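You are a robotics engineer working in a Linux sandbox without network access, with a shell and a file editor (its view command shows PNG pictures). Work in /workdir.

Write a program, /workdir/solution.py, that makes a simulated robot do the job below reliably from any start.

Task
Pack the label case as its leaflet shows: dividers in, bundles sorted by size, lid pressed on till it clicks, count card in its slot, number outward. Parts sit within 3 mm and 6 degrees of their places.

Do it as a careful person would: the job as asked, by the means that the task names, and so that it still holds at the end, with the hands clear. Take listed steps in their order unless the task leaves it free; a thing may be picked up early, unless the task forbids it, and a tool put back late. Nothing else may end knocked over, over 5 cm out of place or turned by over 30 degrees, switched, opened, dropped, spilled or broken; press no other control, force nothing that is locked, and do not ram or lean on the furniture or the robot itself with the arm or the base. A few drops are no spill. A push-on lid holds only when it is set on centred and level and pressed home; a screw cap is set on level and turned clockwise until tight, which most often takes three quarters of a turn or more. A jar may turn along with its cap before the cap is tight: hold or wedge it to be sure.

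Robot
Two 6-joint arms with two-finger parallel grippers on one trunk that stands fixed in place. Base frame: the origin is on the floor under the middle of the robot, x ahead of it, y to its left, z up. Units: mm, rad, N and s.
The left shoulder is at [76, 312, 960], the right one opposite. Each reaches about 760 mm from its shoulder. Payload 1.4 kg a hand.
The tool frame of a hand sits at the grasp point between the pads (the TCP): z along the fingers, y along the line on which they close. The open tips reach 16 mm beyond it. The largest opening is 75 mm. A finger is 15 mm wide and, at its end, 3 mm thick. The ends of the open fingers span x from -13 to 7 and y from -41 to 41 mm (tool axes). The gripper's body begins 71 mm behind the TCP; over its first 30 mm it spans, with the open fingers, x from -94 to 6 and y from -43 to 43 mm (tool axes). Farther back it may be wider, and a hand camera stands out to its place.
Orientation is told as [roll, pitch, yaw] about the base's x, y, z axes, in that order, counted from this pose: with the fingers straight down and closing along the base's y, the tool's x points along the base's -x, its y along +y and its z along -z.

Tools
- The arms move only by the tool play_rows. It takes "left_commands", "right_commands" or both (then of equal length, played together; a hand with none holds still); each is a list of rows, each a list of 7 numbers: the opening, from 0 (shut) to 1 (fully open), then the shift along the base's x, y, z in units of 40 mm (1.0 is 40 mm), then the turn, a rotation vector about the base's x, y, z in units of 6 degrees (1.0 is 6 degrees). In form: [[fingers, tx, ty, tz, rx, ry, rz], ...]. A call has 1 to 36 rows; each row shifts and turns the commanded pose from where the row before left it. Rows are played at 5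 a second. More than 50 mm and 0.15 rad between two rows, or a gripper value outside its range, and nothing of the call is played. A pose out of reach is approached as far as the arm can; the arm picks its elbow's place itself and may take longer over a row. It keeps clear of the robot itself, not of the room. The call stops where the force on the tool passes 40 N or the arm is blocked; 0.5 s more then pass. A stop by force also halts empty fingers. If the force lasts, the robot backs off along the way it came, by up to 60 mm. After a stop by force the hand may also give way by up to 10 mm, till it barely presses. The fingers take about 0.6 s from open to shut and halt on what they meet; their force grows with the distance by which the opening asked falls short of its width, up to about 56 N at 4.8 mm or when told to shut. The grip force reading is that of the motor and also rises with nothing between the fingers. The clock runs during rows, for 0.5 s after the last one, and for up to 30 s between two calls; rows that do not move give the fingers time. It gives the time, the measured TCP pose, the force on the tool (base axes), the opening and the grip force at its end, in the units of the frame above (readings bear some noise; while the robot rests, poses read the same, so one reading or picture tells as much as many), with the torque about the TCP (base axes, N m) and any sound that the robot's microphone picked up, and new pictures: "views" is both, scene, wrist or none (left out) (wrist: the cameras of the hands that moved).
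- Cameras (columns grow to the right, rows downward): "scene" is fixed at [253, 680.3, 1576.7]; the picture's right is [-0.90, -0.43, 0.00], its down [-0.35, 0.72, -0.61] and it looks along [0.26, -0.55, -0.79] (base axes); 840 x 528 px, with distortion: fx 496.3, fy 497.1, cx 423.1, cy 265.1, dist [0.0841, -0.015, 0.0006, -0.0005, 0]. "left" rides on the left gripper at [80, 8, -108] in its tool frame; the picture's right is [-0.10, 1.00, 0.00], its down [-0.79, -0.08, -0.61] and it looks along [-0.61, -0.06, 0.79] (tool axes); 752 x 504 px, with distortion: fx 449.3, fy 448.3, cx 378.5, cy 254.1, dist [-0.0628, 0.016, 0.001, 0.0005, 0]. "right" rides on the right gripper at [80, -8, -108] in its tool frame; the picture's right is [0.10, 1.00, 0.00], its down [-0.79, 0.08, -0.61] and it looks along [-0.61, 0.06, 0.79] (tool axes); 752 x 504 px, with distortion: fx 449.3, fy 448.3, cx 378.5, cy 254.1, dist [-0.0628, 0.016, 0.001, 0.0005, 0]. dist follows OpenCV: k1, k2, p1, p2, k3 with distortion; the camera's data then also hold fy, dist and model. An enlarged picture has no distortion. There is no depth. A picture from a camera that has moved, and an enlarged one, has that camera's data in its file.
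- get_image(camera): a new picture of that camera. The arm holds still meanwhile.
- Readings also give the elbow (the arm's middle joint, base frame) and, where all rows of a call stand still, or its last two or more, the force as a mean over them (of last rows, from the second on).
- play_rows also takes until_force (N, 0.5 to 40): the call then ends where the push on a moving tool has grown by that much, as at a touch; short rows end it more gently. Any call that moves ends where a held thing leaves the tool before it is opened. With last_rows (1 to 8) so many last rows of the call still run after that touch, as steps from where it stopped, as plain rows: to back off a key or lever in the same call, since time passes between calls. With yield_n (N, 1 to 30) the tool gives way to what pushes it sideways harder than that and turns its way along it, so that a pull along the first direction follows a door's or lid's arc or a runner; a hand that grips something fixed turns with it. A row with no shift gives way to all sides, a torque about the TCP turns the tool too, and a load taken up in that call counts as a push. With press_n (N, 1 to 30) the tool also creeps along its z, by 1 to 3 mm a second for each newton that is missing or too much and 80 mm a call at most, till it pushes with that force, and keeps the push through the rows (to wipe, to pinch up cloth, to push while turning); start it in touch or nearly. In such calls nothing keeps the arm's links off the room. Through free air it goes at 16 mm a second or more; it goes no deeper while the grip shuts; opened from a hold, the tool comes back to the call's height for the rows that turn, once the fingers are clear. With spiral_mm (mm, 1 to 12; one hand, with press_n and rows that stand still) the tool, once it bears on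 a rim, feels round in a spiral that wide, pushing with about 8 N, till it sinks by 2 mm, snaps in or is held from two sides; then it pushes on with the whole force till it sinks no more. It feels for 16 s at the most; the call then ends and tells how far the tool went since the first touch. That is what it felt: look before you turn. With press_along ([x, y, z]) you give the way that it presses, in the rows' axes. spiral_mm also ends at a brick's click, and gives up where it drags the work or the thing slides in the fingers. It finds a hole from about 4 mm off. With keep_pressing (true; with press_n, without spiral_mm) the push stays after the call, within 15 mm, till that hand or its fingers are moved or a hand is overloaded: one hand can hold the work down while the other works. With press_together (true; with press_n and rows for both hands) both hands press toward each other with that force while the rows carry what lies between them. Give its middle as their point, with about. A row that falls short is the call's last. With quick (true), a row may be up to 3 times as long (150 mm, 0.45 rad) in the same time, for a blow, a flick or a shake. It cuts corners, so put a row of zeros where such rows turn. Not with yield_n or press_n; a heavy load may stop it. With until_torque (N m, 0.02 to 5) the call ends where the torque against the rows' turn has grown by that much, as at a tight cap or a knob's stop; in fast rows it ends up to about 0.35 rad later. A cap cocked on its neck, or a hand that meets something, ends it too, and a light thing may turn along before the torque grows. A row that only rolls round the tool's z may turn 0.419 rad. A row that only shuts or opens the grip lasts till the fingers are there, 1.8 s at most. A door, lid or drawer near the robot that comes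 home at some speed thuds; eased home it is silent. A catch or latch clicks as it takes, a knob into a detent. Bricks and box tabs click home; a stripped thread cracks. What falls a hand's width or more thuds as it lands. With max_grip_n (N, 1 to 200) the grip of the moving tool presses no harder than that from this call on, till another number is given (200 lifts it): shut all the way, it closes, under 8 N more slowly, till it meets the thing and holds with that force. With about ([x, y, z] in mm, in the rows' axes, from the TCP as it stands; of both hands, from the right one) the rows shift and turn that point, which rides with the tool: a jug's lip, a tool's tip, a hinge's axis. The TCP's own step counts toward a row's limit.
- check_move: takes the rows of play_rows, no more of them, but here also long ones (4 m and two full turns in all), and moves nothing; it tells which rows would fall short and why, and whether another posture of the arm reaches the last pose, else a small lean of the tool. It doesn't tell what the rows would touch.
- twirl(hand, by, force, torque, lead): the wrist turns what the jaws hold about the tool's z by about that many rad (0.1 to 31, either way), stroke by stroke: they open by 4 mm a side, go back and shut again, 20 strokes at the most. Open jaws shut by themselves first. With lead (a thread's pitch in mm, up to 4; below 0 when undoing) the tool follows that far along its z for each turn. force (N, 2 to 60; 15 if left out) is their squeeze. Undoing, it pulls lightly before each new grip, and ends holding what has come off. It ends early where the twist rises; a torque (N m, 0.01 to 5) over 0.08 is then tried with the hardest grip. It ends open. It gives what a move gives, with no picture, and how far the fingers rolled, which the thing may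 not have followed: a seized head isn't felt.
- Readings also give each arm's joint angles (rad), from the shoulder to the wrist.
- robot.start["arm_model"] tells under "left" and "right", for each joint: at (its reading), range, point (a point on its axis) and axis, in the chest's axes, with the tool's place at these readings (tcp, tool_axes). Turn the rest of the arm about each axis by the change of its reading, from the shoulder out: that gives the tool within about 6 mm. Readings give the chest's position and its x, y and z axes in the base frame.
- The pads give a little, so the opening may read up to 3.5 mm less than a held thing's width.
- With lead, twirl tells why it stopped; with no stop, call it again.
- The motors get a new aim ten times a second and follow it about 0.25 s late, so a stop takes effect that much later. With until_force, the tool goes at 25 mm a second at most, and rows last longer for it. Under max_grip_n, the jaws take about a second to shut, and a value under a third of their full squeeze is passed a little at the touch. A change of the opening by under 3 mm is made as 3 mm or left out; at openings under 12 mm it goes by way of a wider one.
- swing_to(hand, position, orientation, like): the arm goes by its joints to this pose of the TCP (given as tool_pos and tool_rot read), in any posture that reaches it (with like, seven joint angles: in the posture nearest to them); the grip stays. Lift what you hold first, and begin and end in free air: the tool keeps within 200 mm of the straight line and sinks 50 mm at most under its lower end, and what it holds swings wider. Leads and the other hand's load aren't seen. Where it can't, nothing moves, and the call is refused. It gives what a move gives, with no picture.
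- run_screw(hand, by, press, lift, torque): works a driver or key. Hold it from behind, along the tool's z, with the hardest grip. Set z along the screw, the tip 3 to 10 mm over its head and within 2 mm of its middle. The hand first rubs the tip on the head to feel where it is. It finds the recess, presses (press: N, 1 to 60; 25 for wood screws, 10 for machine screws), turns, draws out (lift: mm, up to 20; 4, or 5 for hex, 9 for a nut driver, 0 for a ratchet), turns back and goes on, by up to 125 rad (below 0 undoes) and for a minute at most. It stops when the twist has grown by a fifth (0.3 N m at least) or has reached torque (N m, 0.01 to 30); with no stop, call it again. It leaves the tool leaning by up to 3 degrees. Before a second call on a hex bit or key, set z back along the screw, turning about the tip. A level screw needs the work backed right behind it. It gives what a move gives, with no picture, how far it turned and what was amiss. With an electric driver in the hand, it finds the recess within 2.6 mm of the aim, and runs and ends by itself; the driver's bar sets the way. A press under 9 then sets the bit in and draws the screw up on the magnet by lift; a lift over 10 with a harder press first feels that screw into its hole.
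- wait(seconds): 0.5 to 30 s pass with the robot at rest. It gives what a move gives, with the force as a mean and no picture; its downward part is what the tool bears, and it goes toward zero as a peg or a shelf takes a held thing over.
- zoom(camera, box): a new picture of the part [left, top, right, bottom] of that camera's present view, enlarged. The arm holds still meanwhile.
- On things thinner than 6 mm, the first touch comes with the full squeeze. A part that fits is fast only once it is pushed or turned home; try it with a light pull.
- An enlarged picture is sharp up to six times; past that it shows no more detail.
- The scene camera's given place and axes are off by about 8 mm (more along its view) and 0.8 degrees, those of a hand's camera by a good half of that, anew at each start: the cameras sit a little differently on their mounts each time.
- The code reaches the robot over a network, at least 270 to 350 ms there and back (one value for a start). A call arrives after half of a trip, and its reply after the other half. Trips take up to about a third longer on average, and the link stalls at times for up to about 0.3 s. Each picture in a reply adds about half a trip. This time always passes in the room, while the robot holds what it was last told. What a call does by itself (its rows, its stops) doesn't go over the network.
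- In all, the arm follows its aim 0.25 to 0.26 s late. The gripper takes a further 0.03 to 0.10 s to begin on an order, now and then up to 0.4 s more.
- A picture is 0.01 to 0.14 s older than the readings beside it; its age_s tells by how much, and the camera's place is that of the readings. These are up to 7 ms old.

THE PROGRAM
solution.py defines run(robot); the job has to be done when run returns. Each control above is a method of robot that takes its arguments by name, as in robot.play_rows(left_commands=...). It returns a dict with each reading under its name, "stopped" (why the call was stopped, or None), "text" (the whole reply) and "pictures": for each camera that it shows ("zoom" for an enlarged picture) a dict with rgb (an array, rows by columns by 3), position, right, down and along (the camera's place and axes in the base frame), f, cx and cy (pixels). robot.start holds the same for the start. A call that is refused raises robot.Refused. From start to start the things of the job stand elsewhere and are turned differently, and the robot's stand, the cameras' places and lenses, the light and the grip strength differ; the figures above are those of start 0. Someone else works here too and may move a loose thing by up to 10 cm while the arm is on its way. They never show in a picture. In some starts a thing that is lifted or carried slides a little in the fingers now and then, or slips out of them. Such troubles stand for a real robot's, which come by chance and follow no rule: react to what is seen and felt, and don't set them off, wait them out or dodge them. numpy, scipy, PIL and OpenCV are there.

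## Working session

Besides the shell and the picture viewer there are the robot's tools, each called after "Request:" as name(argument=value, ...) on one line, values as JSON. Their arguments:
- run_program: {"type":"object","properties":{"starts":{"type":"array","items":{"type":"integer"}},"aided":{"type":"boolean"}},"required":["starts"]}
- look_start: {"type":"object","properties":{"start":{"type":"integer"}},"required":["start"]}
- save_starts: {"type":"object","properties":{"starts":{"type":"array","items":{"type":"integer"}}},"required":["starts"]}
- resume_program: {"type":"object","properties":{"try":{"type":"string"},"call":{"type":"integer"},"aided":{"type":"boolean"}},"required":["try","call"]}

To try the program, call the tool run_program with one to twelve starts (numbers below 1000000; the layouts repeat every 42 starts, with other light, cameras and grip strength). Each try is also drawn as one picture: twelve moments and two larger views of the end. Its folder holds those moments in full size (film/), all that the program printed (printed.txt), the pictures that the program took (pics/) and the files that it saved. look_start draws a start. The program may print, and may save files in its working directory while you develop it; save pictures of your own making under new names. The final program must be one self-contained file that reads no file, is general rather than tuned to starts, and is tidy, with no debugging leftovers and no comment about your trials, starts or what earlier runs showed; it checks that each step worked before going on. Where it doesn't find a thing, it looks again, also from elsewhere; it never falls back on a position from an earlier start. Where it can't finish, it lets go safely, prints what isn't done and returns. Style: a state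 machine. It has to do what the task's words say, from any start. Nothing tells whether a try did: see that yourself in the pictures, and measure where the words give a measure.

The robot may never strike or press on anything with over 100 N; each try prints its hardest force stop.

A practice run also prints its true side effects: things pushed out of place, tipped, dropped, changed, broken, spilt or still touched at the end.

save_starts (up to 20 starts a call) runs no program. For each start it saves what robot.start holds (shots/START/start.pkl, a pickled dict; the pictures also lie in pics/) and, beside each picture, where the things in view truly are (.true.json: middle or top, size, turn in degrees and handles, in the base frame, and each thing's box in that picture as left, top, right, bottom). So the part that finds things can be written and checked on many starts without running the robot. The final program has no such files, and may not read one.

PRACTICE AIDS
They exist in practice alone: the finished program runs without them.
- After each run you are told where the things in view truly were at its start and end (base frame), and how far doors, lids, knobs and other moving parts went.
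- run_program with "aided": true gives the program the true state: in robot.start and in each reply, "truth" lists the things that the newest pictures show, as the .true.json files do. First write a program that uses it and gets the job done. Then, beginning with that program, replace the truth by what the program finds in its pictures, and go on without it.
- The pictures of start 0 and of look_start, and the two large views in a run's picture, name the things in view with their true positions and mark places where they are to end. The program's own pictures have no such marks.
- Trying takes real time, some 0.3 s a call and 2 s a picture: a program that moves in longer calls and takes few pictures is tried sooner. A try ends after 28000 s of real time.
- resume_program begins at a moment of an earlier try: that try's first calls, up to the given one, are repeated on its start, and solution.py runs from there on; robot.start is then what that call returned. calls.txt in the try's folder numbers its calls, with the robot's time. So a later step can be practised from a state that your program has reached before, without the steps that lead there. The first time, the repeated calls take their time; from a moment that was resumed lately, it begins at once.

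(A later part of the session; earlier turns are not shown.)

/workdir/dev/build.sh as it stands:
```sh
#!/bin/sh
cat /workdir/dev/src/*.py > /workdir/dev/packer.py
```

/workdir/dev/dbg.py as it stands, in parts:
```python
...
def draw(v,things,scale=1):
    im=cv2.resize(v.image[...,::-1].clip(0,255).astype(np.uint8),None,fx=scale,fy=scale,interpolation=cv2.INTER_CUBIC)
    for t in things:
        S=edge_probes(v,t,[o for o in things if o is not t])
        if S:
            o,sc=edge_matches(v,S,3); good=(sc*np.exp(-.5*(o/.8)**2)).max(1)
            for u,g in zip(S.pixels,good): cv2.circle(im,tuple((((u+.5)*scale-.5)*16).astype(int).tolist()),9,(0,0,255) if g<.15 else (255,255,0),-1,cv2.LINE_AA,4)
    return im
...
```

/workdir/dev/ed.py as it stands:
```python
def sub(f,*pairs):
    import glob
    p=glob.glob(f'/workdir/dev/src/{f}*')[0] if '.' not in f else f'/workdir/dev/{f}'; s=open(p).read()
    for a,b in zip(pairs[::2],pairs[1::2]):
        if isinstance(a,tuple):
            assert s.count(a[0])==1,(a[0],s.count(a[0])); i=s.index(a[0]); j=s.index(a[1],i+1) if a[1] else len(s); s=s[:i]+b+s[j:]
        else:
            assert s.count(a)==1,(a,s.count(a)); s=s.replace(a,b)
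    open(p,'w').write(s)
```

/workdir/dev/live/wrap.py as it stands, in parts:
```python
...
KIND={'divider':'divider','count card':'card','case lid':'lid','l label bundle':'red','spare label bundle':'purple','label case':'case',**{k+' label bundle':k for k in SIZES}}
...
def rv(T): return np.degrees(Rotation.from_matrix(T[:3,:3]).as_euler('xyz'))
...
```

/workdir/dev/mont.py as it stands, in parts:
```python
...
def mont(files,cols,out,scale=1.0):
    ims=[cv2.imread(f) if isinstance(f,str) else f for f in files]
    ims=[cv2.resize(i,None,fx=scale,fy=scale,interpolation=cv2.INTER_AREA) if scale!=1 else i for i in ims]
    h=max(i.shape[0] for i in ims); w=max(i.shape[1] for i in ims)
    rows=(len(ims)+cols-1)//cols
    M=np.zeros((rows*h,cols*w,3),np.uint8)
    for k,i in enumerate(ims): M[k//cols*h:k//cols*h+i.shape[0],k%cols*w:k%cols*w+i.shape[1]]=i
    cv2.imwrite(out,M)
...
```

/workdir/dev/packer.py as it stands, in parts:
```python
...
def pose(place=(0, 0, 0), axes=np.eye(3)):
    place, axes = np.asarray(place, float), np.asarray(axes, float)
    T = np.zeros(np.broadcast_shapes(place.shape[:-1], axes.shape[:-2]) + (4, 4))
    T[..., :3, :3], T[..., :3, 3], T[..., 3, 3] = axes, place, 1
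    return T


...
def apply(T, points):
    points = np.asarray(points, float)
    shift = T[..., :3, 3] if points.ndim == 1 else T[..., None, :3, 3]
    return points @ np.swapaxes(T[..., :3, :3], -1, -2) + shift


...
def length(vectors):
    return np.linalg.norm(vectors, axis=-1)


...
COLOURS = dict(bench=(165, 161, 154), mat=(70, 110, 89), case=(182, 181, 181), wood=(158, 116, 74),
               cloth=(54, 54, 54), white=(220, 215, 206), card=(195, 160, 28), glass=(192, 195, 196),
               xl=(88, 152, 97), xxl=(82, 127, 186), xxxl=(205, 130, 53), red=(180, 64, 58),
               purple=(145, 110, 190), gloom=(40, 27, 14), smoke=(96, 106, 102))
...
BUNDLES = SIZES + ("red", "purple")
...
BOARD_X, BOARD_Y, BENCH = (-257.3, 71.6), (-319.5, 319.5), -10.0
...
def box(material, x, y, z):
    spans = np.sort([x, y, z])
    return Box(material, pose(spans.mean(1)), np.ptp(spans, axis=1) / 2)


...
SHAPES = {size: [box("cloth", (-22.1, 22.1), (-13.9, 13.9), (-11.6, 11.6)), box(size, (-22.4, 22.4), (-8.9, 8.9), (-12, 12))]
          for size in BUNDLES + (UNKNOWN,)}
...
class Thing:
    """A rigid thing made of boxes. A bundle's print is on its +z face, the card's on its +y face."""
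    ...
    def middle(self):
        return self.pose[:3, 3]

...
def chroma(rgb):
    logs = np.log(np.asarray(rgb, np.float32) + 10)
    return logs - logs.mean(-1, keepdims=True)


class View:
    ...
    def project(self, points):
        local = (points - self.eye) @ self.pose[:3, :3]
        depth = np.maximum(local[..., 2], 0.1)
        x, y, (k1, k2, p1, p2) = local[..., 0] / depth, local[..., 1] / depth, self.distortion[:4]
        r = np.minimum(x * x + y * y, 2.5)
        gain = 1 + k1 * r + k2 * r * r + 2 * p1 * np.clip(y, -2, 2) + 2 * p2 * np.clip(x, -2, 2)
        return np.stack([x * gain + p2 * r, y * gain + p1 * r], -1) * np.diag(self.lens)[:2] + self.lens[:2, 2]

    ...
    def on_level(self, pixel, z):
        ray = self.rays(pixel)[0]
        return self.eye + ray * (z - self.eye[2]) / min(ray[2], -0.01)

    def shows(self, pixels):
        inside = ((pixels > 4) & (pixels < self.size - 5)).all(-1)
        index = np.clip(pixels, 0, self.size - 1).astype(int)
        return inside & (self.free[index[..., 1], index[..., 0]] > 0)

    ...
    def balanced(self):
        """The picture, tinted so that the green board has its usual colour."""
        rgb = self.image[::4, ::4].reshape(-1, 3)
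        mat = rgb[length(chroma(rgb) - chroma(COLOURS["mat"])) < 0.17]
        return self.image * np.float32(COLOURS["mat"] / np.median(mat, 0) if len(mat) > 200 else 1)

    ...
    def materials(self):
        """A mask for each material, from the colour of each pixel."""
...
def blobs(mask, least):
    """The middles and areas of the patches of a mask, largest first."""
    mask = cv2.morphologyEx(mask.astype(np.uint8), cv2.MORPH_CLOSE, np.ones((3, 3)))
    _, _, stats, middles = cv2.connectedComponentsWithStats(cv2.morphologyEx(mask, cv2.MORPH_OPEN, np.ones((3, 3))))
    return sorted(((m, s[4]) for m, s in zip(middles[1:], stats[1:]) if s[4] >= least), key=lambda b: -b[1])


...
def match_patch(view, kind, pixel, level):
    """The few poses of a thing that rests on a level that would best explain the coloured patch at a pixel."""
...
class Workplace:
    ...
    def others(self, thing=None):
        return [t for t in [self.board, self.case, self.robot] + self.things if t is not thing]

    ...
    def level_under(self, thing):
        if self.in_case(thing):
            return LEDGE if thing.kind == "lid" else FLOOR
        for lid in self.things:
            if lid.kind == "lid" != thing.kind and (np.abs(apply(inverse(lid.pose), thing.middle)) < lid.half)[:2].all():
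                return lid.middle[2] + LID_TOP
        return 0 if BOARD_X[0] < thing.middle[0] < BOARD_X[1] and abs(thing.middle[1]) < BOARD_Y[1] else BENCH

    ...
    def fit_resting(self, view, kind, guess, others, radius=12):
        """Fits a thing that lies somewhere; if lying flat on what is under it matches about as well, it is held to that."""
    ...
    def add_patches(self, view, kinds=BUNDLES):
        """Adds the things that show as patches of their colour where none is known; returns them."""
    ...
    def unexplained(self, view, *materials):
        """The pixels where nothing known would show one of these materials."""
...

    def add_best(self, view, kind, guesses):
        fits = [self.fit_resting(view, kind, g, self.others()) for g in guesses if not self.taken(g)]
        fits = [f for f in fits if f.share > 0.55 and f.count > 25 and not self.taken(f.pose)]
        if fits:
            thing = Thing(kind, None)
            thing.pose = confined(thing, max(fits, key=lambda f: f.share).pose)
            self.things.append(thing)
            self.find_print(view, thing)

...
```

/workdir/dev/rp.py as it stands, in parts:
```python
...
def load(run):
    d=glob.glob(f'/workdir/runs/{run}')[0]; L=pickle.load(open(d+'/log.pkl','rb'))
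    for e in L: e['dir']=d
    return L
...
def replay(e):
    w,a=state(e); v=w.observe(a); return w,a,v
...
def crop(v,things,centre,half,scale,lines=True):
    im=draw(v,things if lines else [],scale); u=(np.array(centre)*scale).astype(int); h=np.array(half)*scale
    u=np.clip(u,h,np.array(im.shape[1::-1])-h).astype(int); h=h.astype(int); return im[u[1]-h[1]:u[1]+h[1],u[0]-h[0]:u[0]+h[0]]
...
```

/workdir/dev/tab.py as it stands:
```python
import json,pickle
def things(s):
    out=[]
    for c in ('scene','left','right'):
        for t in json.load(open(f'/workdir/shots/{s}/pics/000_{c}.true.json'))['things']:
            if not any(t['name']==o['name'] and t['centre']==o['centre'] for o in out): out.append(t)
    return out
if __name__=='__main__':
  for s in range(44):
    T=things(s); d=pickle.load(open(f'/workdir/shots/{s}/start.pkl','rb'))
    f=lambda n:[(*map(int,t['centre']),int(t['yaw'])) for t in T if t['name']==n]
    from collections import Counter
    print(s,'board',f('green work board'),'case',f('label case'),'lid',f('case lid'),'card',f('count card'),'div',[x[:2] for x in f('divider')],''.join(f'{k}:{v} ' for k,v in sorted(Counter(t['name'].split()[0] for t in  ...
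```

```bash
cd /workdir/dev; sed -n 1,75p ../runs/027_start240/out.txt | grep -v '^   #' | cut -c1-170; cat rp.py m2.py dbg.py; sed -n 548,556p ../runs/027_start240/out.txt | cut -c1-200
```

```text
== locate #0 real 0 cpu 1
== survey #0 real 1 cpu 1
  L0 #3 tool [ -98.51 -149.5   151.2 ] lag 0.6 case [-0.58 -0.35] -0.05 s0.71/678 s0.68/677 s0.69/677 s0.89/811 s0.89/811 s0.07/1025 b1.00/116 c0.88/696
  new xxl [  -1.68 -264.01   11.99] [-0.  0. 66.] True  ERR [-0.1 -0.  -0. ]
  new xxxl [ -99.43 -205.14   12.  ] [0. 0. 2.] False  ERR [ 0.2 -0.1 -0. ]
  new lid [-127.82   -0.23   12.19] [ 0.  0. -0.] False  ERR [-0.2 -0.2  0.2]
== choose #3 real 8 cpu 3
== survey #3 real 8 cpu 3
  L1 #5 tool [-140.84 -278.38  164.67] lag 0.2 case [-1.21  0.61] 0.15 b0.80/124 c0.81/347
  new xl [-178.54 -295.71   16.32] [ 8. -1. 89.] False  ERR [-1.9  1.3  4.3]
  new purple [-192.32 -377.57    2.  ] [-0.  0.  6.] False  ERR [ 0.3  0.4 -0. ]
== choose #5 real 15 cpu 6
== survey #5 real 15 cpu 6
  L2 #7 tool [-262.07 -273.99  172.29] lag 0.5 case [-1.09  1.01] -0.09 b0.91/200 c0.70/103
  new xxl [-172.17 -187.18   12.  ] [ 0. -0. 71.] False  ERR [ 0.4  0.8 -0. ]
== choose #7 real 24 cpu 7
== survey #7 real 24 cpu 7
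  L3 #9 tool [-261.22  -93.33  171.24] lag 0.2 case [-1.04 -0.01] 0.05 b0.70/400 c0.76/278
  new xl [-219.46  105.16   11.99] [0. 0. 5.] True  ERR [ 0.1  0.2 -0. ]
  new xxxl [-214.37 -112.07   12.  ] [-0.  0. 37.] True  ERR [ 0.2 -0.1 -0. ]
== choose #9 real 33 cpu 12
== survey #9 real 33 cpu 12
  L4 #12 tool [-98.94 176.73 135.41] lag -0.5 case [-0.3  -0.19] 0.11 s0.66/1029 s0.66/1029 s0.66/1029 b0.44/500 c0.88/536
  new card [-87.6 245.   20. ] [ 0.  0. 90.] True  ERR [0. 0. 0.]
  new divider [-32.6 245.   13. ] [ 0.  0. 90.] False  ERR [0. 0. 0.]
  new divider [ 22.4 245.   13. ] [ 0.  0. 90.] False  ERR [0. 0. 0.]
== choose #12 real 47 cpu 13
== survey #12 real 47 cpu 13
  L5 #14 tool [-156.11  294.58  158.66] lag -1.8 case [0.62 0.98] 0.52 b0.89/437 c0.92/315
  new xxl [-154.28  254.19   11.98] [-0. -0. 59.] True  ERR [ 0.3 -0.8 -0. ]
== choose #14 real 53 cpu 14
== survey #14 real 53 cpu 14
  L6 #16 tool [-271.93  255.91  167.14] lag -1.0 case [-1.47  1.08] 0.03 b0.80/419 c0.73/285
  new xxxl [-250.44  173.52   11.99] [-0. -0. 53.] True  ERR [ 0.2  0.5 -0. ]
== choose #16 real 59 cpu 16
== survey #16 real 59 cpu 16
  L7 #18 tool [-294.84   73.24  159.74] lag 1.1 case [-2.17  0.09] -0.27 b0.91/320 c0.89/395
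  new red [-219.26  -34.58   12.  ] [ 0. -0. -4.] False  ERR [ 0.3  0.4 -0. ]
== choose #18 real 65 cpu 17
== search #18 real 65 cpu 17
== choose #18 real 65 cpu 17
== search #18 real 65 cpu 17
  L8 #21 tool [-152.81    5.93  160.11] lag 0.7 case [-0.5  -0.27] 0.01 b1.00/69 c0.84/731
  L9 #23 tool [-102.25 -105.79  160.63] lag 0.3 case [-0.72 -0.19] -0.01 b1.00/127 c0.88/617
  L10 #25 tool [-273.89  -70.08  168.92] lag 0.1 case [-0.68  0.04] -0.03 b0.92/201 c0.77/410
  new cloth [-274.66   51.91   13.79] [ 88.  -4. 129.] False 
  L11 #27 tool [-273.26   81.82  168.64] lag 0.3 case [-0.94  0.2 ] -0.01 b0.77/437 c0.70/340
  again cloth False 0.10/96 at [-274.66   51.91   13.79] [ 88.  -4. 129.] moved [0. 0. 0.] [0. 0. 0.] 
  L12 #30 tool [-86.12 237.34 146.48] lag 0.5 case [-0.38  0.02] 0.08 b0.81/397 c0.86/660
  L13 #33 tool [-140.19 -260.74  165.  ] lag -0.1 case [-0.7   0.34] 0.10 b0.98/122 c0.78/325
  L14 #35 tool [-278.93 -254.7   168.9 ] lag -0.1 case [-1.03  0.28] 0.06 b1.00/164 c0.85/284
  L15 #38 tool [-267.41  267.94  167.61] lag 0.4 case [-1.91  0.5 ] 0.03 b0.84/349 c0.71/197
"""Replays logged looks."""
from wrap import *
def load(run):
    d=glob.glob(f'/workdir/runs/{run}')[0]; L=pickle.load(open(d+'/log.pkl','rb'))
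    for e in L: e['dir']=d
    return L
def picture(e):
    c,k,meta=e['pic']; f=sorted(glob.glob(e['dir']+f'/pics/*_{c}.png'),key=lambda f:int(os.path.basename(f).split('_')[0]))[k-(c=='zoom')]
    return dict(meta,rgb=cv2.imread(f)[...,::-1])
class Fake:
    def __init__(s,e): s.e=e
    def get_image(s,camera): return dict(pictures={camera:picture(s.e)})
def refresh(w):
    for k,v in Workplace().__dict__.items(): w.__dict__.setdefault(k,v)
    for t in w.others():
        keep={k:v for k,v in t.__dict__.items() if k in('print_seen','packed','covariance')}; t.__init__(t.kind,t.pose); t.__dict__.update(keep)
    for k,v in Workplace().__dict__.items(): w.__dict__.setdefault(k,v)
def replay(e):
    w,a=state(e); v=w.observe(a); return w,a,v
def state(e):
    w,a=pickle.loads(e['state']); a.robot=Fake(e); refresh(w); a.__dict__.setdefault('located',bool(a.sightings)); a.__dict__.setdefault('prior',(np.zeros(24),np.diag(ERROR_SPREAD**-2))); return w,a
def crop(v,things,centre,half,scale,lines=True):
    im=draw(v,things if lines else [],scale); u=(np.array(centre)*scale).astype(int); h=np.array(half)*scale
    u=np.clip(u,h,np.array(im.shape[1::-1])-h).astype(int); h=h.astype(int); return im[u[1]-h[1]:u[1]+h[1],u[0]-h[0]:u[0]+h[0]]
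def true_of(e,kind,near):
    c=[np.array(u['centre'])-e['W']-(12*Z if kind=='lid' else 0) for u in e['truth'] if KIND.get(u['name'])==kind]
    return min(c,key=lambda p:length(p-near)) if c else None
if __name__=='__main__':
    run,mode,*idx=sys.argv[1:]; L=load(run); ims=[]
    if os.path.exists('/workdir/pics/m1.png'): os.remove('/workdir/pics/m1.png')
    for i in map(int,idx):
        w,a,v=replay(L[i])
        if mode=='f': ims.append(draw(v,w.others(),.85))
        if mode=='r': ims.append(draw(v,[],.85))
        if mode=='c':
            u=v.project(apply(a.tool,[0,0,22])); ims+=[crop(v,w.others(),u,(80,105),2,l) for l in(False,True)]
    mont(ims,2 if mode in 'fr' else 4,'/workdir/pics/m1.png')
# montage of looks from several runs: mode run:idx ...
from rp import *
mode=sys.argv[1]; ims=[]
if os.path.exists('/workdir/pics/m1.png'): os.remove('/workdir/pics/m1.png')
for s in sys.argv[2:]:
    r,i=s.split(':'); w,a,v=replay(load(r.replace('_','_start'))[int(i)])
    if mode=='c': u=v.project(apply(a.tool,[0,0,22])); ims+=[crop(v,w.others(),u,(80,105),2,l) for l in(False,True)]
    else: ims.append(draw(v,w.others() if mode=='f' else [],.8))
mont(ims,4 if mode=='c' else 2,'/workdir/pics/m1.png')
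import sys,os,pickle,json,glob,time
os.environ.setdefault('OMP_NUM_THREADS','1'); os.environ.setdefault('OPENBLAS_NUM_THREADS','1')
sys.path.insert(0,'/workdir/dev')
import packer
from packer import *
from mont import mont
from tab import things as truth
np.set_printoptions(precision=2,suppress=True,linewidth=200)
def draw(v,things,scale=1):
    im=cv2.resize(v.image[...,::-1].clip(0,255).astype(np.uint8),None,fx=scale,fy=scale,interpolation=cv2.INTER_CUBIC)
    for t in things:
        S=edge_probes(v,t,[o for o in things if o is not t])
        if S:
            o,sc=edge_matches(v,S,3); good=(sc*np.exp(-.5*(o/.8)**2)).max(1)
            for u,g in zip(S.pixels,good): cv2.circle(im,tuple((((u+.5)*scale-.5)*16).astype(int).tolist()),9,(0,0,255) if g<.15 else (255,255,0),-1,cv2.LINE_AA,4)
    return im
def case_of(s):
    c=[t for t in truth(s%42) if t['name']=='count card'][0]['centre']; return pose([c[0]+87.6,c[1]-245,740])
PLAN step 9 xxxl at [-214. -113.   12.] right w 27.8 gap 3.5 pack cost 2.19 grip [  0. -24.   0.] skew 0 target [ -0. -97.  16.] [0. 0. 0.]
== approach #367 real 757 cpu 80
   #368 t613.8 r n15 g35 d [-156.75 -107.88  -29.45] w 36.0 0.0 F [0.9, 0.4, 1.0]   
  L115 #369 tool [-216.58 -115.75   66.3 ] lag 1.0 case [-62.29  55.88] 0.58 b0.83/233 c0.63/171
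  again xxxl True 0.86/150 at [-214.33 -112.38   11.92] [-0. -0. 37.] moved [-0.65  0.61 -0.08] [ 0.  -0.  -0.1]  ERR [ 0.3 -0.4 -0.1]
== choose #369 real 763 cpu 81
PLAN step 9 xxxl at [-269.   49.    8.] right w 27.8 gap 7.0 pack cost 1.53 grip [  0. -15. 180.] skew 0 target [  0. -97.  16.] [  0.   0. 180.]
== approach #369 real 763 cpu 81
   #370 t617.8 r n9 g42 d [-66.53 172.91  -7.42] w 41.9 0.1 F [0.2, 0.0, 1.7]   
```

```bash
cd /workdir/dev; cat > u1.py <<'E'
from rp import *
run=sys.argv[1]; kind=sys.argv[2]; near=np.array(eval(sys.argv[3]),float); L=load(run); ims=[]
for i in map(int,sys.argv[4:]):
    w,a,v=replay(L[i]); w.things=[t for t in w.things if length(t.middle-near)>20]
    px=v.project(near)
    if not v.shows(px): print(i,'not shown'); continue
    mat=SHAPES[kind][-1].material
    bl=[(p,ar) for p,ar in blobs(v.materials[mat]&w.unexplained(v,mat),60) if length(p-px)<50]
    print(i,'blobs',bl); best=[]
    for p,ar in bl:
        spot=v.on_level(p,10); lev=w.level_under(Thing(kind,pose(spot)))
        for g in match_patch(v,kind,p,lev):
            f=w.fit_resting(v,kind,g,w.others()); print('  lev',lev,'guess',g[:3,3],rv(g).round(),'-> %.2f/%d'%(f.share,f.count),f.pose[:3,3],rv(f.pose).round()); best.append(f)
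    ims.append(crop(v,[],px,(60,60),2,False))
    ims.append(crop(v,[Thing(kind,max(best,key=lambda f:f.share).pose)]+w.others() if best else [],px,(60,60),2))
mont(ims,6,'/workdir/pics/m1.png')
E
python u1.py 027_start240 xxxl -269,49,9 3 6 7 10 11 15 115
```

```text
3 blobs []
6 blobs [(array([ 78.64, 159.67]), np.int32(148))]
7 blobs []
10 not shown
11 blobs []
15 blobs [(array([172.71, 268.46]), np.int32(160))]
115 blobs [(array([717.93, 185.51]), np.int32(654))]
  lev -10.0 guess [-269.61   41.33    6.47] [  23.    0. -140.] -> 0.69/133 [-268.58   49.21    8.47] [   9.   15. -149.]
```

View /workdir/pics/m1.png

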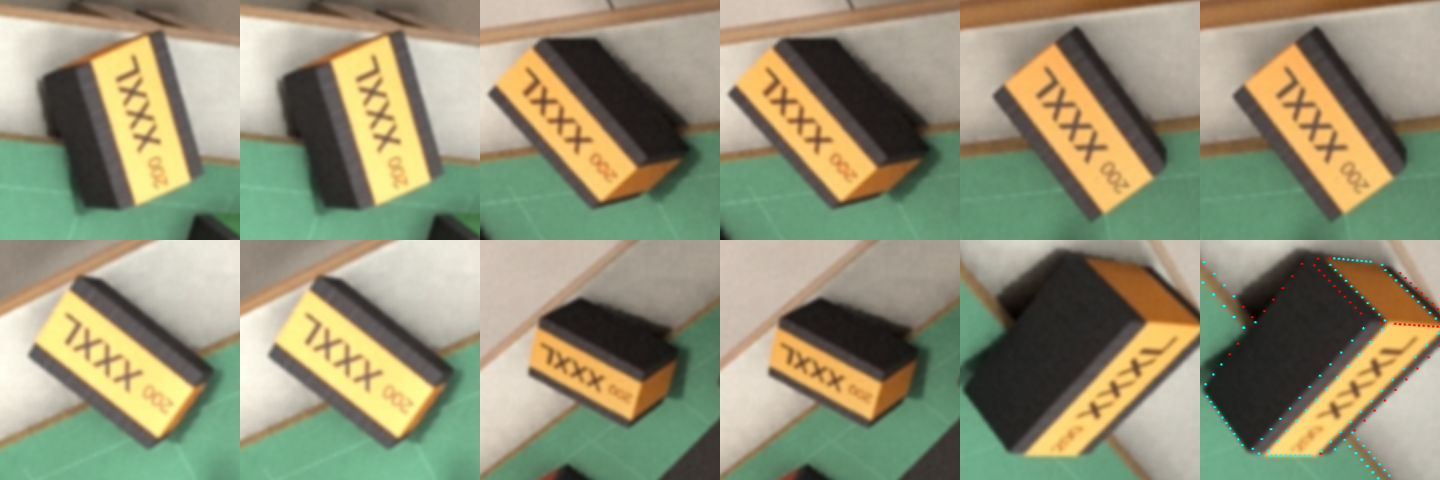

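```bash
cd /workdir/dev; cat > u2.py <<'E'
from rp import *
L=load('027_start240'); T=pose((-268.6,49.2,8.5),Rotation.from_euler('xyz',[9,15,-149],degrees=True).as_matrix())
for i in (3,6,7,11,15,115):
    w,a,v=replay(L[i]); px=v.project(apply(T,[[x,y,12] for x in range(-18,19,3) for y in(-6,6)])); px=px[v.shows(px)].astype(int)
    c=v.image[px[:,1],px[:,0]]; b=v.balanced[px[:,1],px[:,0]]
    print(i,np.percentile(c,75,0),np.percentile(b,75,0),chroma(np.percentile(b,75,0)),{n:int(m[px[:,1],px[:,0]].sum()) for n,m in v.materials.items() if m[px[:,1],px[:,0]].any()})
for n in ('xxxl','card','wood','red'): print(n,chroma(COLOURS[n]))
E
python u2.py
```

```text
3 [254.84 241.34 143.07] [170.74 168.2  101.88] [ 0.16  0.15 -0.32] {'wood': 26}
6 [254.78 203.28 112.03] [189.88 161.35  92.56] [ 0.27  0.12 -0.39] {'wood': 26}
7 [254.84 196.76 111.23] [195.05 161.27  94.65] [ 0.28  0.1  -0.39] {'wood': 26}
11 [254.86 247.07 145.73] [155.82 153.33  92.59] [ 0.17  0.15 -0.32] {'wood': 26}
15 [248.74 189.65 103.25] [194.87 155.41  88.58] [ 0.32  0.1  -0.42] {'wood': 26}
115 [254.86 215.66 121.35] [203.73 180.03 102.87] [ 0.25  0.13 -0.39] {'wood': 26}
xxxl [ 0.55  0.12 -0.68]
card [ 0.62  0.44 -1.06]
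wood [ 0.33  0.04 -0.37]
red [ 0.66 -0.29 -0.37]
```

```bash
cd /workdir/dev; cat > u3.py <<'E'
# detection rate of bundles in survey looks
from rp import *
import collections
C=collections.Counter(); t0=time.time()
runs=sorted(sum([glob.glob(f'/workdir/runs/{p}/log.pkl') for p in sys.argv[3:]],[]))[int(sys.argv[1])::int(sys.argv[2])]
for f in runs:
    run=f.split('/')[3]; L=load(run); out=[]
    for i,e in enumerate(L):
        if e['st']!='survey' or i>7 or not e['truth']: continue
        w,a,v=replay(e); w.things=[t for t in w.things if t.kind not in BUNDLES+(UNKNOWN,)]
        new=w.add_patches(v)
        T=[(KIND[u['name']],np.array(u['centre'])-e['W']) for u in e['truth'] if KIND.get(u['name']) in BUNDLES]
        for k,p in T:
            px=v.project(p+CORNERS*(14,14,10))
            hit=[t for t in new if t.kind==k and length(t.middle-p)<8]
            if v.shows(px).all() and length(p-v.eye)<400:
                C['hit' if hit else 'miss']+=1
                if not hit: out.append(f'L{i} miss {k} {p.round()} d{length(p-v.eye):.0f}')
        for t in new:
            if not any(k==t.kind and length(t.middle-p)<8 for k,p in T): C['false']+=1; out.append(f'L{i} FALSE {t.kind} {t.middle.round()} {min([length(t.middle-p) for k,p in T if k==t.kind],default=999):.0f}')
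    print(run,'; '.join(out),flush=True)
print(C,time.time()-t0)
E
(python u3.py 0 2 '02[3457]_*' > /tmp/u3a.txt 2>&1 & python u3.py 1 2 '02[3457]_*' > /tmp/u3b.txt 2>&1; wait); cat /tmp/u3a.txt /tmp/u3b.txt | sed 's/\. / /g; s/  */ /g' | cut -c1-300
```

```text
023_start113 L1 miss xxxl [-143 -212 12.] d280; L2 miss xxxl [-226 -105 12.] d337
023_start133 L2 miss xxxl [-123 -235 12.] d344; L2 FALSE xxxl [-127 -235 19.] 8; L3 miss xxxl [-272 -80 8.] d281
023_start138 
023_start147 L7 miss xxxl [-283 44 4.] d288
023_start47 L2 miss xxxl [-226 -105 12.] d344; L2 miss xxxl [-168 -219 12.] d336; L3 miss xxxl [-234 42 12.] d332; L3 miss xxxl [-226 -105 12.] d289; L3 FALSE xl [-206 -301 22.] 14; L5 FALSE xl [-218 124 22.] 22; L6 miss xxxl [-234 42 12.] d366; L7 miss xxxl [-236 162 12.] d301; L7 miss xxxl [-234 4
023_start63 L7 miss xxxl [-283 44 4.] d288
024_start105 L7 miss xxxl [-283 44 4.] d287; L7 FALSE xxxl [-153 197 23.] 14
024_start87 L5 FALSE xl [-215 123 22.] 22
024_start89 L2 miss xxxl [-226 -105 12.] d341; L3 FALSE xl [-201 -302 19.] 8
024_start92 L7 FALSE xxxl [-178 180 25.] 16
024_start94 L1 miss xxxl [-123 -235 12.] d282; L2 miss xxxl [-206 -92 12.] d353
024_start97 
025_start100 
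025_start103 L2 miss xxxl [-219 -125 12.] d330; L2 miss red [-220 -35 12.] d379; L3 miss xxxl [-226 35 12.] d318; L3 miss xxxl [-219 -125 12.] d295; L3 FALSE xxxl [-225 -123 25.] 15; L7 miss xxxl [-219 -125 12.] d361
025_start106 
025_start127 L3 miss xxxl [-256 54 12.] d307; L3 FALSE purple [-193 -378 2.] 999; L7 FALSE xxxl [-134 -188 18.] 10
025_start144 L1 miss xxxl [-130 -243 12.] d281; L7 miss xl [-280 124 4.] d286
025_start91 L3 miss xxxl [-272 -79 8.] d282
027_start240 L1 miss xxxl [-100 -205 12.] d286; L2 miss xxxl [-215 -112 12.] d338; L2 miss xxxl [-100 -205 12.] d363; L2 miss red [-220 -35 12.] d380; L3 miss xxxl [-269 49 9.] d316; L3 miss red [-220 -35 12.] d298; L5 FALSE xl [-212 122 22.] 21; L6 miss xxxl [-269 49 9.] d352; L7 miss xxxl [-251 17
Counter({'hit': 405, 'miss': 36, 'false': 11}) 377.82728242874146
023_start131 L3 FALSE xl [-206 -301 22.] 14
023_start137 L2 FALSE xxxl [-207 9 19.] 9; L7 miss xxxl [-254 229 12.] d319
023_start143 L7 miss xxxl [-256 168 12.] d294
023_start151 L2 miss xxxl [-206 -100 12.] d349; L7 miss xxxl [-226 175 12.] d308; L7 FALSE xxl [-261 -173 20.] 15
023_start59 L1 FALSE xxxl [-197 -146 22.] 11; L7 miss xxxl [-256 168 12.] d294
023_start86 L2 miss xxxl [-257 -105 12.] d327
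024_start109 L7 FALSE xxl [-261 -173 20.] 15
024_start88 
024_start90 
024_start93 L7 miss xxxl [-226 175 12.] d305
024_start96 
024_start98 
025_start101 L1 miss xxxl [-139 -225 12.] d277; L1 FALSE xxxl [-140 -225 20.] 8; L7 miss xxxl [-256 168 12.] d294
025_start104 L5 FALSE xl [-209 115 18.] 9
025_start126 L3 FALSE xl [-250 -322 2.] 13
025_start128 
025_start179 L3 miss xxxl [-226 -105 12.] d293; L3 FALSE xxxl [-228 -104 20.] 8
025_start99 L5 FALSE xxl [-191 245 20.] 9; L7 miss xxxl [-226 175 12.] d306
Counter({'hit': 376, 'miss': 11, 'false': 10}) 368.8932113647461
```

```bash
cd /workdir/dev; cat > u4.py <<'E'
from rp import *
import re
ims=[]; items=[]
for l in open('/tmp/u3a.txt').readlines()+open('/tmp/u3b.txt').readlines():
    run=l.split()[0]
    for m in re.finditer(r'L(\d+) miss (\w+) \[([^\]]*)\]',l): items.append((run,int(m[1]),m[2],np.array(m[3].split(),float)))
pickle.dump(items,open('misses.pkl','wb'))
for run,i,k,p in items:
    w,a,v=replay(load(run)[i]); px=v.project(p); im=crop(v,[],px,(50,50),1,False)
    v2=copy.copy(v); M=v.materials; img=np.zeros_like(v.image)
    for n in BUNDLES+('card','mat','wood','case','cloth'): img[M[n]]=COLOURS[n] if n!='wood' else (255,0,255)
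    v2.image=img; ims+=[im,crop(v2,[],px,(50,50),1,False)]
mont(ims,14,'/workdir/pics/m1.png')
E
python u4.py
```

```text
(no output)
```

View /workdir/pics/m1.png

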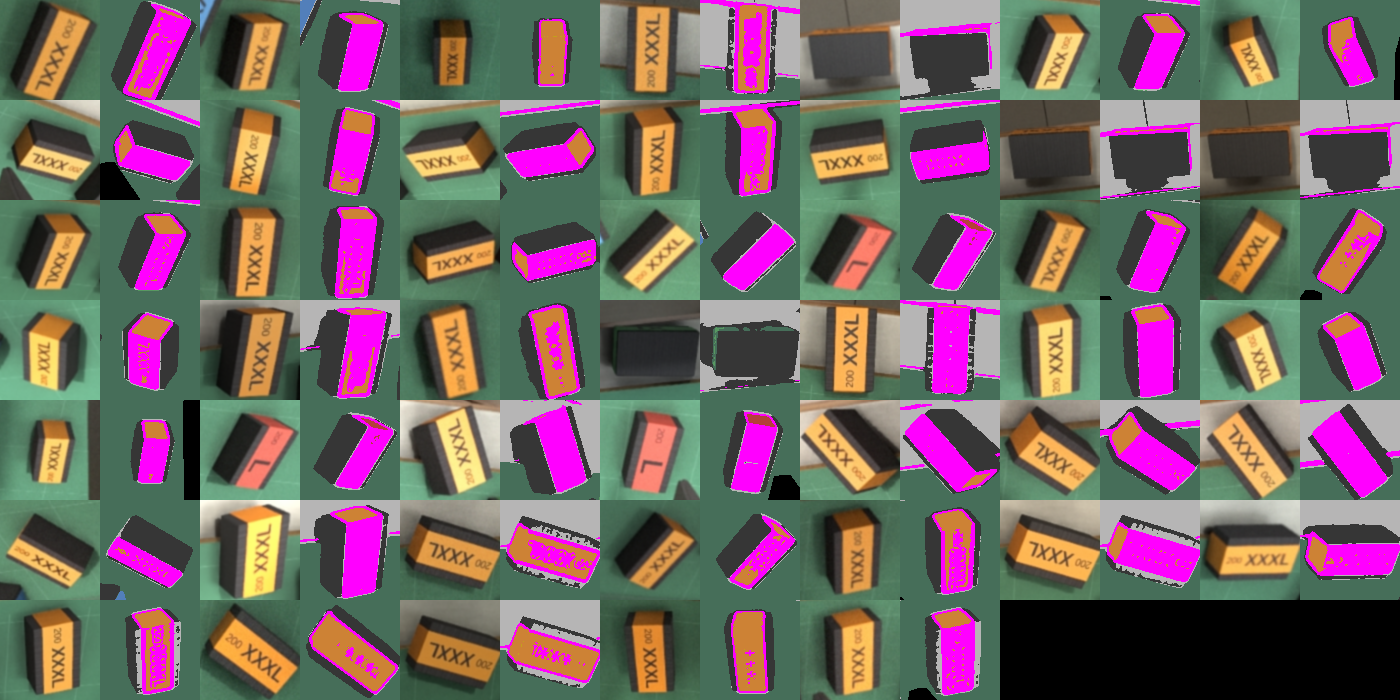

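```bash
cd /workdir/dev; cat > u5.py <<'E'
from rp import *
items=pickle.load(open('misses.pkl','rb')); A=np.zeros((2,300,400,3),np.float32); ims=[]
for n,(run,i,k,p) in enumerate(items):
    if p[2]<5: continue
    w,a,v=replay(load(run)[i]); m=cv2.erode(v.materials['wood'].astype(np.uint8),np.ones((5,5)))>0
    e=load(run)[i]; near=np.zeros_like(v.free)
    for u in e['truth']:
        if KIND.get(u['name']) in('xxxl','red'): cv2.circle(near,v.project(np.array(u['centre'])-e['W']+10*Z).astype(int).tolist(),42,1,-1)
    near=(near>0)|~w.unexplained(v,'xxxl')
    for ch,sel in((2,m&near),(1,m&~near)):
        c=v.balanced[sel]; h=chroma(c); ang=np.degrees(np.arctan2((2*h[:,1]-h[:,0]-h[:,2])/6**.5,(h[:,0]-h[:,2])/2**.5))
        np.add.at(A[0,:,:,ch],(np.clip(299-c[:,0].astype(int),0,299),np.clip((ang*4+200).astype(int),0,399)),1)
        np.add.at(A[1,:,:,ch],(np.clip(299-(length(h)*300).astype(int),0,299),np.clip((ang*4+200).astype(int),0,399)),1)
    if n%8==0:
        im=draw(v,[],1); im[v.materials['wood']]=(255,0,255); ims.append(cv2.resize(im,(400,300)))
A=np.clip(np.log1p(A)*50,0,255).astype(np.uint8); A[:,::50]|=60; A[:,:,::40]|=60
mont(list(A)+ims,4,'/workdir/pics/m1.png')
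E
python u5.py
```

```text
(no output)
```

View /workdir/pics/m1.png

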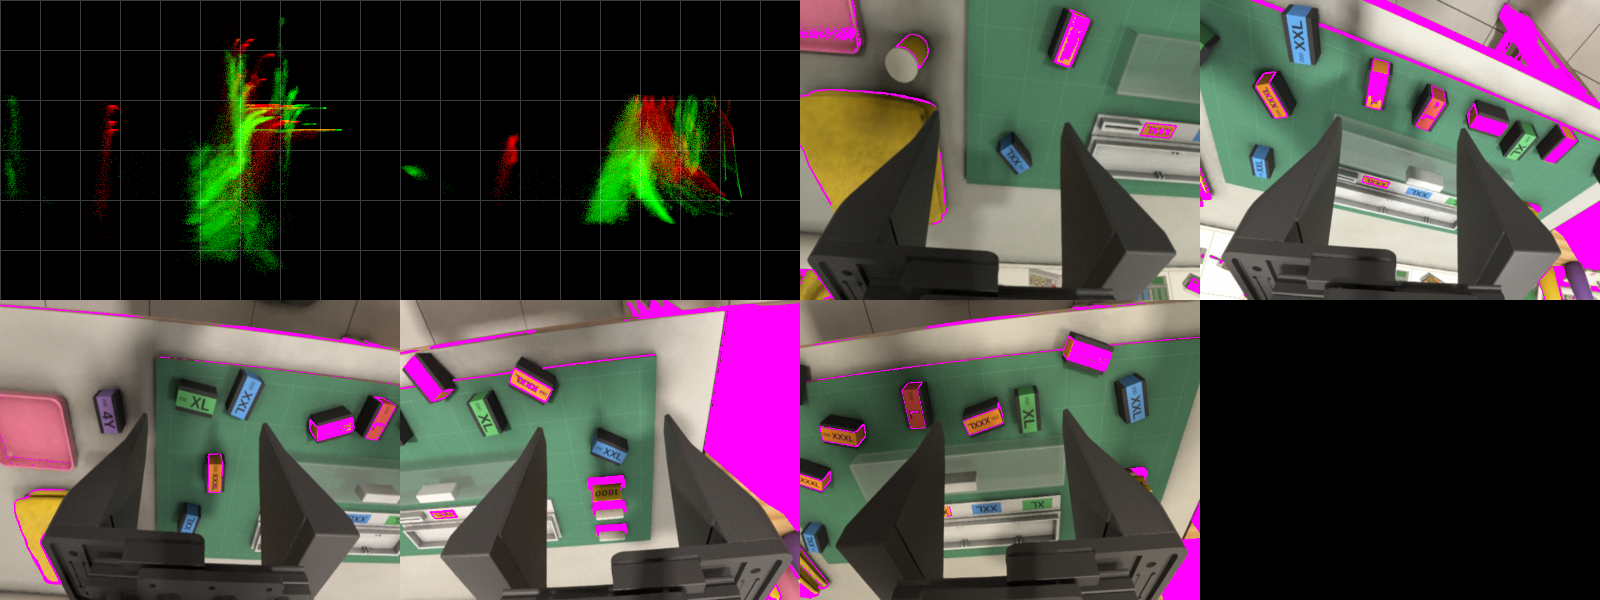

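```bash
cd /workdir/dev; python - <<'E'
from ed import sub
sub('20','wood=(158, 116, 74),\n','wood=(158, 116, 74), ply=(158, 116, 74),\n','box("wood", BOARD_X','box("ply", BOARD_X')
sub('30','''        """A mask for each material, from the colour of each pixel."""''','''        """A mask for each material, from the colour of each pixel."""''',
'''        return {name: mask & (self.free > 0) for name, mask in masks.items()}
''','''        return {name: mask & (self.free > 0) for name, mask in masks.items()}

    @functools.cached_property
    def glossy_materials(self):
        """The same masks, widened by where a bundle's band may have been faded by gloss to the hue of wood or board."""
        rgb, masks, known = self.balanced, self.materials, chroma([COLOURS[name] for name in BUNDLES])
        nearest = (chroma(rgb) @ (known.T / length(known))).argmax(-1)
        faded = masks["wood"] | masks["mat"] & (rgb.max(-1) > 148)
        return masks | {name: masks[name] | faded & (nearest == index) for index, name in enumerate(BUNDLES)}
''','2 * view.materials[b.material]','2 * view.glossy_materials[b.material]')
sub('50','{"mat", "wood"}','{"mat", "ply"}',('        for kind in kinds:\n','                spot = view'),'''        for kind, masks in itertools.product(kinds, (view.materials, view.glossy_materials)):
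            material = SHAPES[kind][-1].material
            for pixel, _ in blobs(masks[material] & self.unexplained(view, material, "wood"), 60)[:12]:
''')
E
sh build.sh; python u1.py 027_start240 xxxl -269,49,9 3 6 7 >/dev/null; (python u3.py 0 2 '02[3457]_*' > /tmp/u3a.txt 2>&1 & python u3.py 1 2 '02[3457]_*' > /tmp/u3b.txt 2>&1; wait); cat /tmp/u3a.txt /tmp/u3b.txt | sed 's/\. / /g; s/  */ /g' | cut -c1-300 | grep -v '[0-9] $'
```

```text
Still running in the background as job /tmp/bash_jobs.1000/46a0cfdecd23 (pid 10501).
```

```bash
cat /tmp/bash_jobs.1000/46a0cfdecd23/stdout /tmp/bash_jobs.1000/46a0cfdecd23/stderr
```

```text
023_start133 L2 miss xxxl [-123 -235 12.] d344; L2 FALSE xxxl [-127 -235 19.] 8
023_start138 L6 FALSE red [-222 -27 18.] 11
023_start47 L3 FALSE xl [-206 -301 22.] 14; L5 FALSE xl [-218 124 22.] 22
024_start87 L5 FALSE xl [-215 123 22.] 22
024_start89 L3 FALSE xl [-201 -302 19.] 8
025_start103 L3 miss xxxl [-219 -125 12.] d295; L3 FALSE xxxl [-225 -123 25.] 15
025_start127 L3 FALSE purple [-193 -378 2.] 999
025_start144 L1 miss xxxl [-130 -243 12.] d281; L7 miss xl [-280 124 4.] d286
027_start240 L5 FALSE xl [-212 122 22.] 21
Counter({'hit': 437, 'false': 9, 'miss': 4}) 600.423825263977
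023_start131 L3 FALSE xl [-206 -301 22.] 14
023_start143 L0 FALSE xxxl [-140 -210 22.] 19; L7 miss xxxl [-256 168 12.] d294
023_start151 L7 FALSE xxl [-261 -173 20.] 15
023_start59 L7 miss xxxl [-256 168 12.] d294
024_start109 L7 FALSE xxl [-261 -173 20.] 15
024_start93 L7 miss xxxl [-226 175 12.] d305
025_start101 L7 miss xxxl [-256 168 12.] d294
025_start104 L3 FALSE xxxl [-130 -220 19.] 10; L5 FALSE xl [-209 115 18.] 9
025_start126 L3 FALSE xl [-250 -322 2.] 13
025_start179 L3 miss xxxl [-226 -105 12.] d293; L3 FALSE xxxl [-228 -104 20.] 8
025_start99 L2 FALSE xxxl [-158 -198 20.] 9; L5 FALSE xxl [-191 245 20.] 9; L7 miss xxxl [-226 175 12.] d306
Counter({'hit': 381, 'false': 10, 'miss': 6}) 596.6673767566681
```

```bash
cd /workdir/dev; cat > u1.py <<'E'
from rp import *
ims=[]
for s in sys.argv[1:]:
    run,i,kind,near=s.split(':'); near=np.array(eval(near),float); L=load(run.replace('_','_start')); i=int(i)
    w,a,v=replay(L[i]); w.things=[t for t in w.things if length(t.middle-near)>30]
    px=v.project(near); mat=SHAPES[kind][-1].material; best=[]
    for M in (v.materials,v.glossy_materials):
      bl=[(p,ar) for p,ar in blobs(M[mat]&w.unexplained(v,mat,'wood'),60) if length(p-px)<50]
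      print(s,'blobs',[(p.round(),int(ar)) for p,ar in bl])
      for p,ar in bl:
        spot=v.on_level(p,10); lev=w.level_under(Thing(kind,pose(spot)))
        for g in match_patch(v,kind,p,lev):
            f=w.fit_resting(v,kind,g,w.others()); print('  lev',lev,'guess',g[:3,3].round(),rv(g).round(),'-> %.2f/%d'%(f.share,f.count),f.pose[:3,3].round(),rv(f.pose).round()); best.append(f)
    ims.append(crop(v,[Thing(kind,max(best,key=lambda f:f.share).pose)]+w.others() if best else [],px,(60,60),2))
mont(ims,6,'/workdir/pics/m1.png')
E
python u1.py 023_143:7:xxxl:-256,168,12 024_93:7:xxxl:-226,175,12 025_103:3:xxxl:-219,-125,12 025_144:1:xxxl:-130,-243,12 025_179:3:xxxl:-226,-105,12 023_133:2:xxxl:-123,-235,12 024_87:5:xl:-215,115,15 023_151:7:xxl:-261,-173,20
```

```text
023_143:7:xxxl:-256,168,12 blobs [(array([538.,  95.]), 1759)]
023_143:7:xxxl:-256,168,12 blobs [(array([540.,  95.]), 3177)]
024_93:7:xxxl:-226,175,12 blobs [(array([544., 134.]), 1391)]
024_93:7:xxxl:-226,175,12 blobs [(array([544., 139.]), 2720)]
025_103:3:xxxl:-219,-125,12 blobs [(array([309., 162.]), 1851)]
  lev 0 guess [-220. -125.   19.] [ -0.  20. -30.] -> 0.90/141 [-221. -125.   19.] [  1.  20. -28.]
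  lev 0 guess [-218. -125.   12.] [  0.   0. 150.] -> 0.89/133 [-218. -126.   12.] [  0.   0. 151.]
  lev 0 guess [-221. -125.   19.] [  0.  20. 150.] -> 0.92/84 [-225. -123.   25.] [ -2.  15. 150.]
025_103:3:xxxl:-219,-125,12 blobs [(array([311., 160.]), 2678)]
  lev 0 guess [-218. -126.   12.] [  0.   0. 150.] -> 0.89/133 [-218. -126.   12.] [  0.   0. 151.]
  lev 0 guess [-220. -126.   19.] [ -0.  20. -30.] -> 0.90/142 [-221. -125.   19.] [  1.  20. -28.]
  lev 0 guess [-221. -125.   19.] [  0.  20. 150.] -> 0.90/101 [-223. -124.   27.] [ -2.  27. 149.]
025_144:1:xxxl:-130,-243,12 blobs [(array([453.,  78.]), 2081)]
  lev 27.49890217862087 guess [-132. -246.   39.] [ 0.  0. 20.] -> 0.54/132 [-131. -246.   30.] [-5. -1. 19.]
  lev 27.49890217862087 guess [-135. -248.   46.] [   0.   20. -160.] -> 0.38/117 [-137. -247.   45.] [  -2.   18. -160.]
  lev 27.49890217862087 guess [-133. -247.   46.] [-0. 20. 20.] -> 0.36/144 [-131. -246.   42.] [-4. 18. 18.]
025_144:1:xxxl:-130,-243,12 blobs [(array([453.,  77.]), 3266)]
  lev 27.49890217862087 guess [-132. -246.   39.] [ 0.  0. 20.] -> 0.50/132 [-131. -246.   30.] [-5. -1. 19.]
  lev 27.49890217862087 guess [-135. -248.   46.] [   0.   20. -160.] -> 0.40/117 [-137. -246.   45.] [  -3.   18. -160.]
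  lev 27.49890217862087 guess [-133. -247.   46.] [-0. 20. 20.] -> 0.38/144 [-131. -246.   42.] [-4. 18. 18.]
025_179:3:xxxl:-226,-105,12 blobs [(array([337., 150.]), 2207)]
  lev 0 guess [-229. -105.   19.] [   0.   20. -170.] -> 0.84/106 [-230. -104.   20.] [   2.   13. -173.]
  lev 0 guess [-225. -105.   12.] [ 0.  0. 10.] -> 0.89/132 [-225. -105.   12.] [ 0. -0.  7.]
  lev 0 guess [-228. -104.   19.] [ 0. 20.  0.] -> 0.90/145 [-228. -104.   20.] [-1. 19.  6.]
025_179:3:xxxl:-226,-105,12 blobs [(array([337., 150.]), 2671)]
  lev 0 guess [-229. -104.   19.] [   0.   20. -170.] -> 0.96/89 [-234. -105.   21.] [   2.    2. -173.]
  lev 0 guess [-225. -105.   12.] [ 0.  0. 10.] -> 0.89/132 [-225. -105.   12.] [ 0. -0.  7.]
  lev 0 guess [-228. -104.   19.] [ 0. 20.  0.] -> 0.90/140 [-227. -104.   18.] [-1. 16.  6.]
023_133:2:xxxl:-123,-235,12 blobs [(array([404., 292.]), 1464)]
  lev 0 guess [-131. -237.   22.] [-0. 90.  0.] -> 0.86/99 [-127. -235.   19.] [114.  86. 119.]
  lev 0 guess [-131. -235.   22.] [-10.  90.   0.] -> 0.87/99 [-127. -235.   19.] [117.  86. 122.]
  lev 0 guess [-128. -235.   19.] [-0. 20. 10.] -> 0.85/131 [-122. -235.   12.] [-0. -0.  5.]
023_133:2:xxxl:-123,-235,12 blobs [(array([404., 292.]), 1825)]
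  lev 0 guess [-131. -237.   22.] [-0. 90.  0.] -> 0.86/99 [-127. -235.   19.] [114.  86. 119.]
  lev 0 guess [-131. -235.   22.] [-10.  90.   0.] -> 0.85/100 [-127. -235.   19.] [119.  86. 124.]
  lev 0 guess [-128. -235.   19.] [-0. 20. 10.] -> 0.85/131 [-122. -235.   12.] [-0. -0.  5.]
024_87:5:xl:-215,115,15 blobs [(array([ 5., 37.]), 251)]
  lev 0 guess [-214.  123.   22.] [-10.  90.   0.] -> 0.79/29 [-215.  123.   22.] [ 97.  90. 102.]
  lev 0 guess [-213.  102.   12.] [ 0.  0. 20.] -> 1.00/23 [-219.  106.   12.] [-0.  0.  5.]
  lev 0 guess [-214.  122.   22.] [-20.  90.   0.] -> 0.81/26 [-215.  123.   22.] [40. 90. 45.]
024_87:5:xl:-215,115,15 blobs [(array([ 5., 37.]), 251)]
  lev 0 guess [-214.  123.   22.] [-10.  90.   0.] -> 0.79/29 [-215.  123.   22.] [ 97.  90. 102.]
  lev 0 guess [-213.  102.   12.] [ 0.  0. 20.] -> 1.00/23 [-219.  106.   12.] [-0.  0.  5.]
  lev 0 guess [-214.  122.   22.] [-20.  90.   0.] -> 0.81/26 [-215.  123.   22.] [40. 90. 45.]
023_151:7:xxl:-261,-173,20 blobs [(array([ 17., 169.]), 945)]
  lev 0 guess [-254. -182.   12.] [ 0.  0. 70.] -> 0.88/52 [-255. -183.   12.] [ 0.  0. 68.]
  lev 0 guess [-251. -184.   12.] [ 0.  0. 80.] -> 0.88/52 [-255. -183.   12.] [ 0.  0. 68.]
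  lev 0 guess [-261. -172.   19.] [   0.   20. -110.] -> 0.95/55 [-261. -173.   20.] [  -4.    3. -114.]
023_151:7:xxl:-261,-173,20 blobs [(array([ 17., 169.]), 945)]
  lev 0 guess [-254. -182.   12.] [ 0.  0. 70.] -> 0.88/52 [-255. -183.   12.] [ 0.  0. 68.]
  lev 0 guess [-251. -184.   12.] [ 0.  0. 80.] -> 0.88/52 [-255. -183.   12.] [ 0.  0. 68.]
  lev 0 guess [-261. -172.   19.] [   0.   20. -110.] -> 0.95/55 [-261. -173.   20.] [  -4.    3. -114.]
```

View /workdir/pics/m1.png

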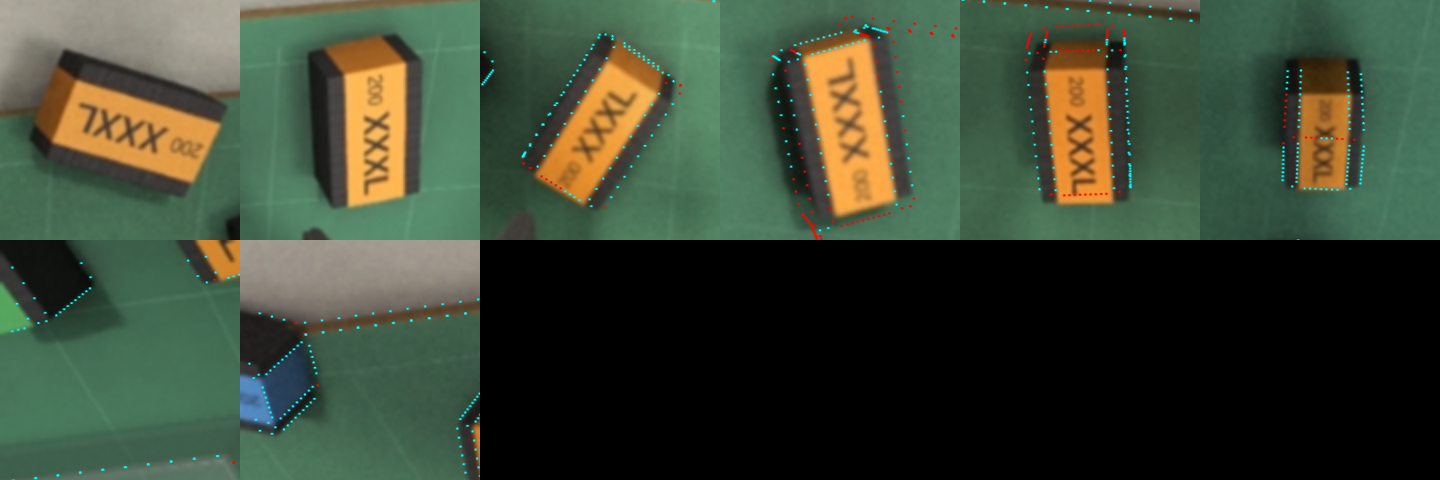

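```bash
cd /workdir/dev; python - <<'E'
from ed import sub
sub('30','''        """The same masks, widened by where a bundle's band may have been faded by gloss to the hue of wood or board."""''',
'''        """The same masks, widened for gloss: it greys a bundle's cloth, and fades its band to the hue of wood or board."""''',
'''        return masks | {name: masks[name] | faded & (nearest == index) for index, name in enumerate(BUNDLES)}
''','''        bands = {name: masks[name] | faded & (nearest == index) for index, name in enumerate(BUNDLES)}
        return masks | bands | dict(cloth=masks["cloth"] | masks["case"] & (rgb.max(-1) < 100))
''')
sub('50','max(fits, key=lambda f: f.share).pose)','max(fits, key=lambda f: f.share - f.pose[2, 3] / 100).pose)',
'''    def add_best(self, view, kind, guesses):
''','''    def add_best(self, view, kind, guesses):
        """Adds a thing if one of the guesses fits; of poses that fit about equally well, the lowest is the likeliest."""
''')
E
sh build.sh; (python u3.py 0 2 '02[3457]_*' > /tmp/u3a.txt 2>&1 & python u3.py 1 2 '02[3457]_*' > /tmp/u3b.txt 2>&1; wait); cat /tmp/u3a.txt /tmp/u3b.txt | sed 's/\. / /g; s/  */ /g' | cut -c1-300 | grep -v '[0-9] $'
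```

```text
Still running in the background as job /tmp/bash_jobs.1000/b38917789e45 (pid 10682).
```

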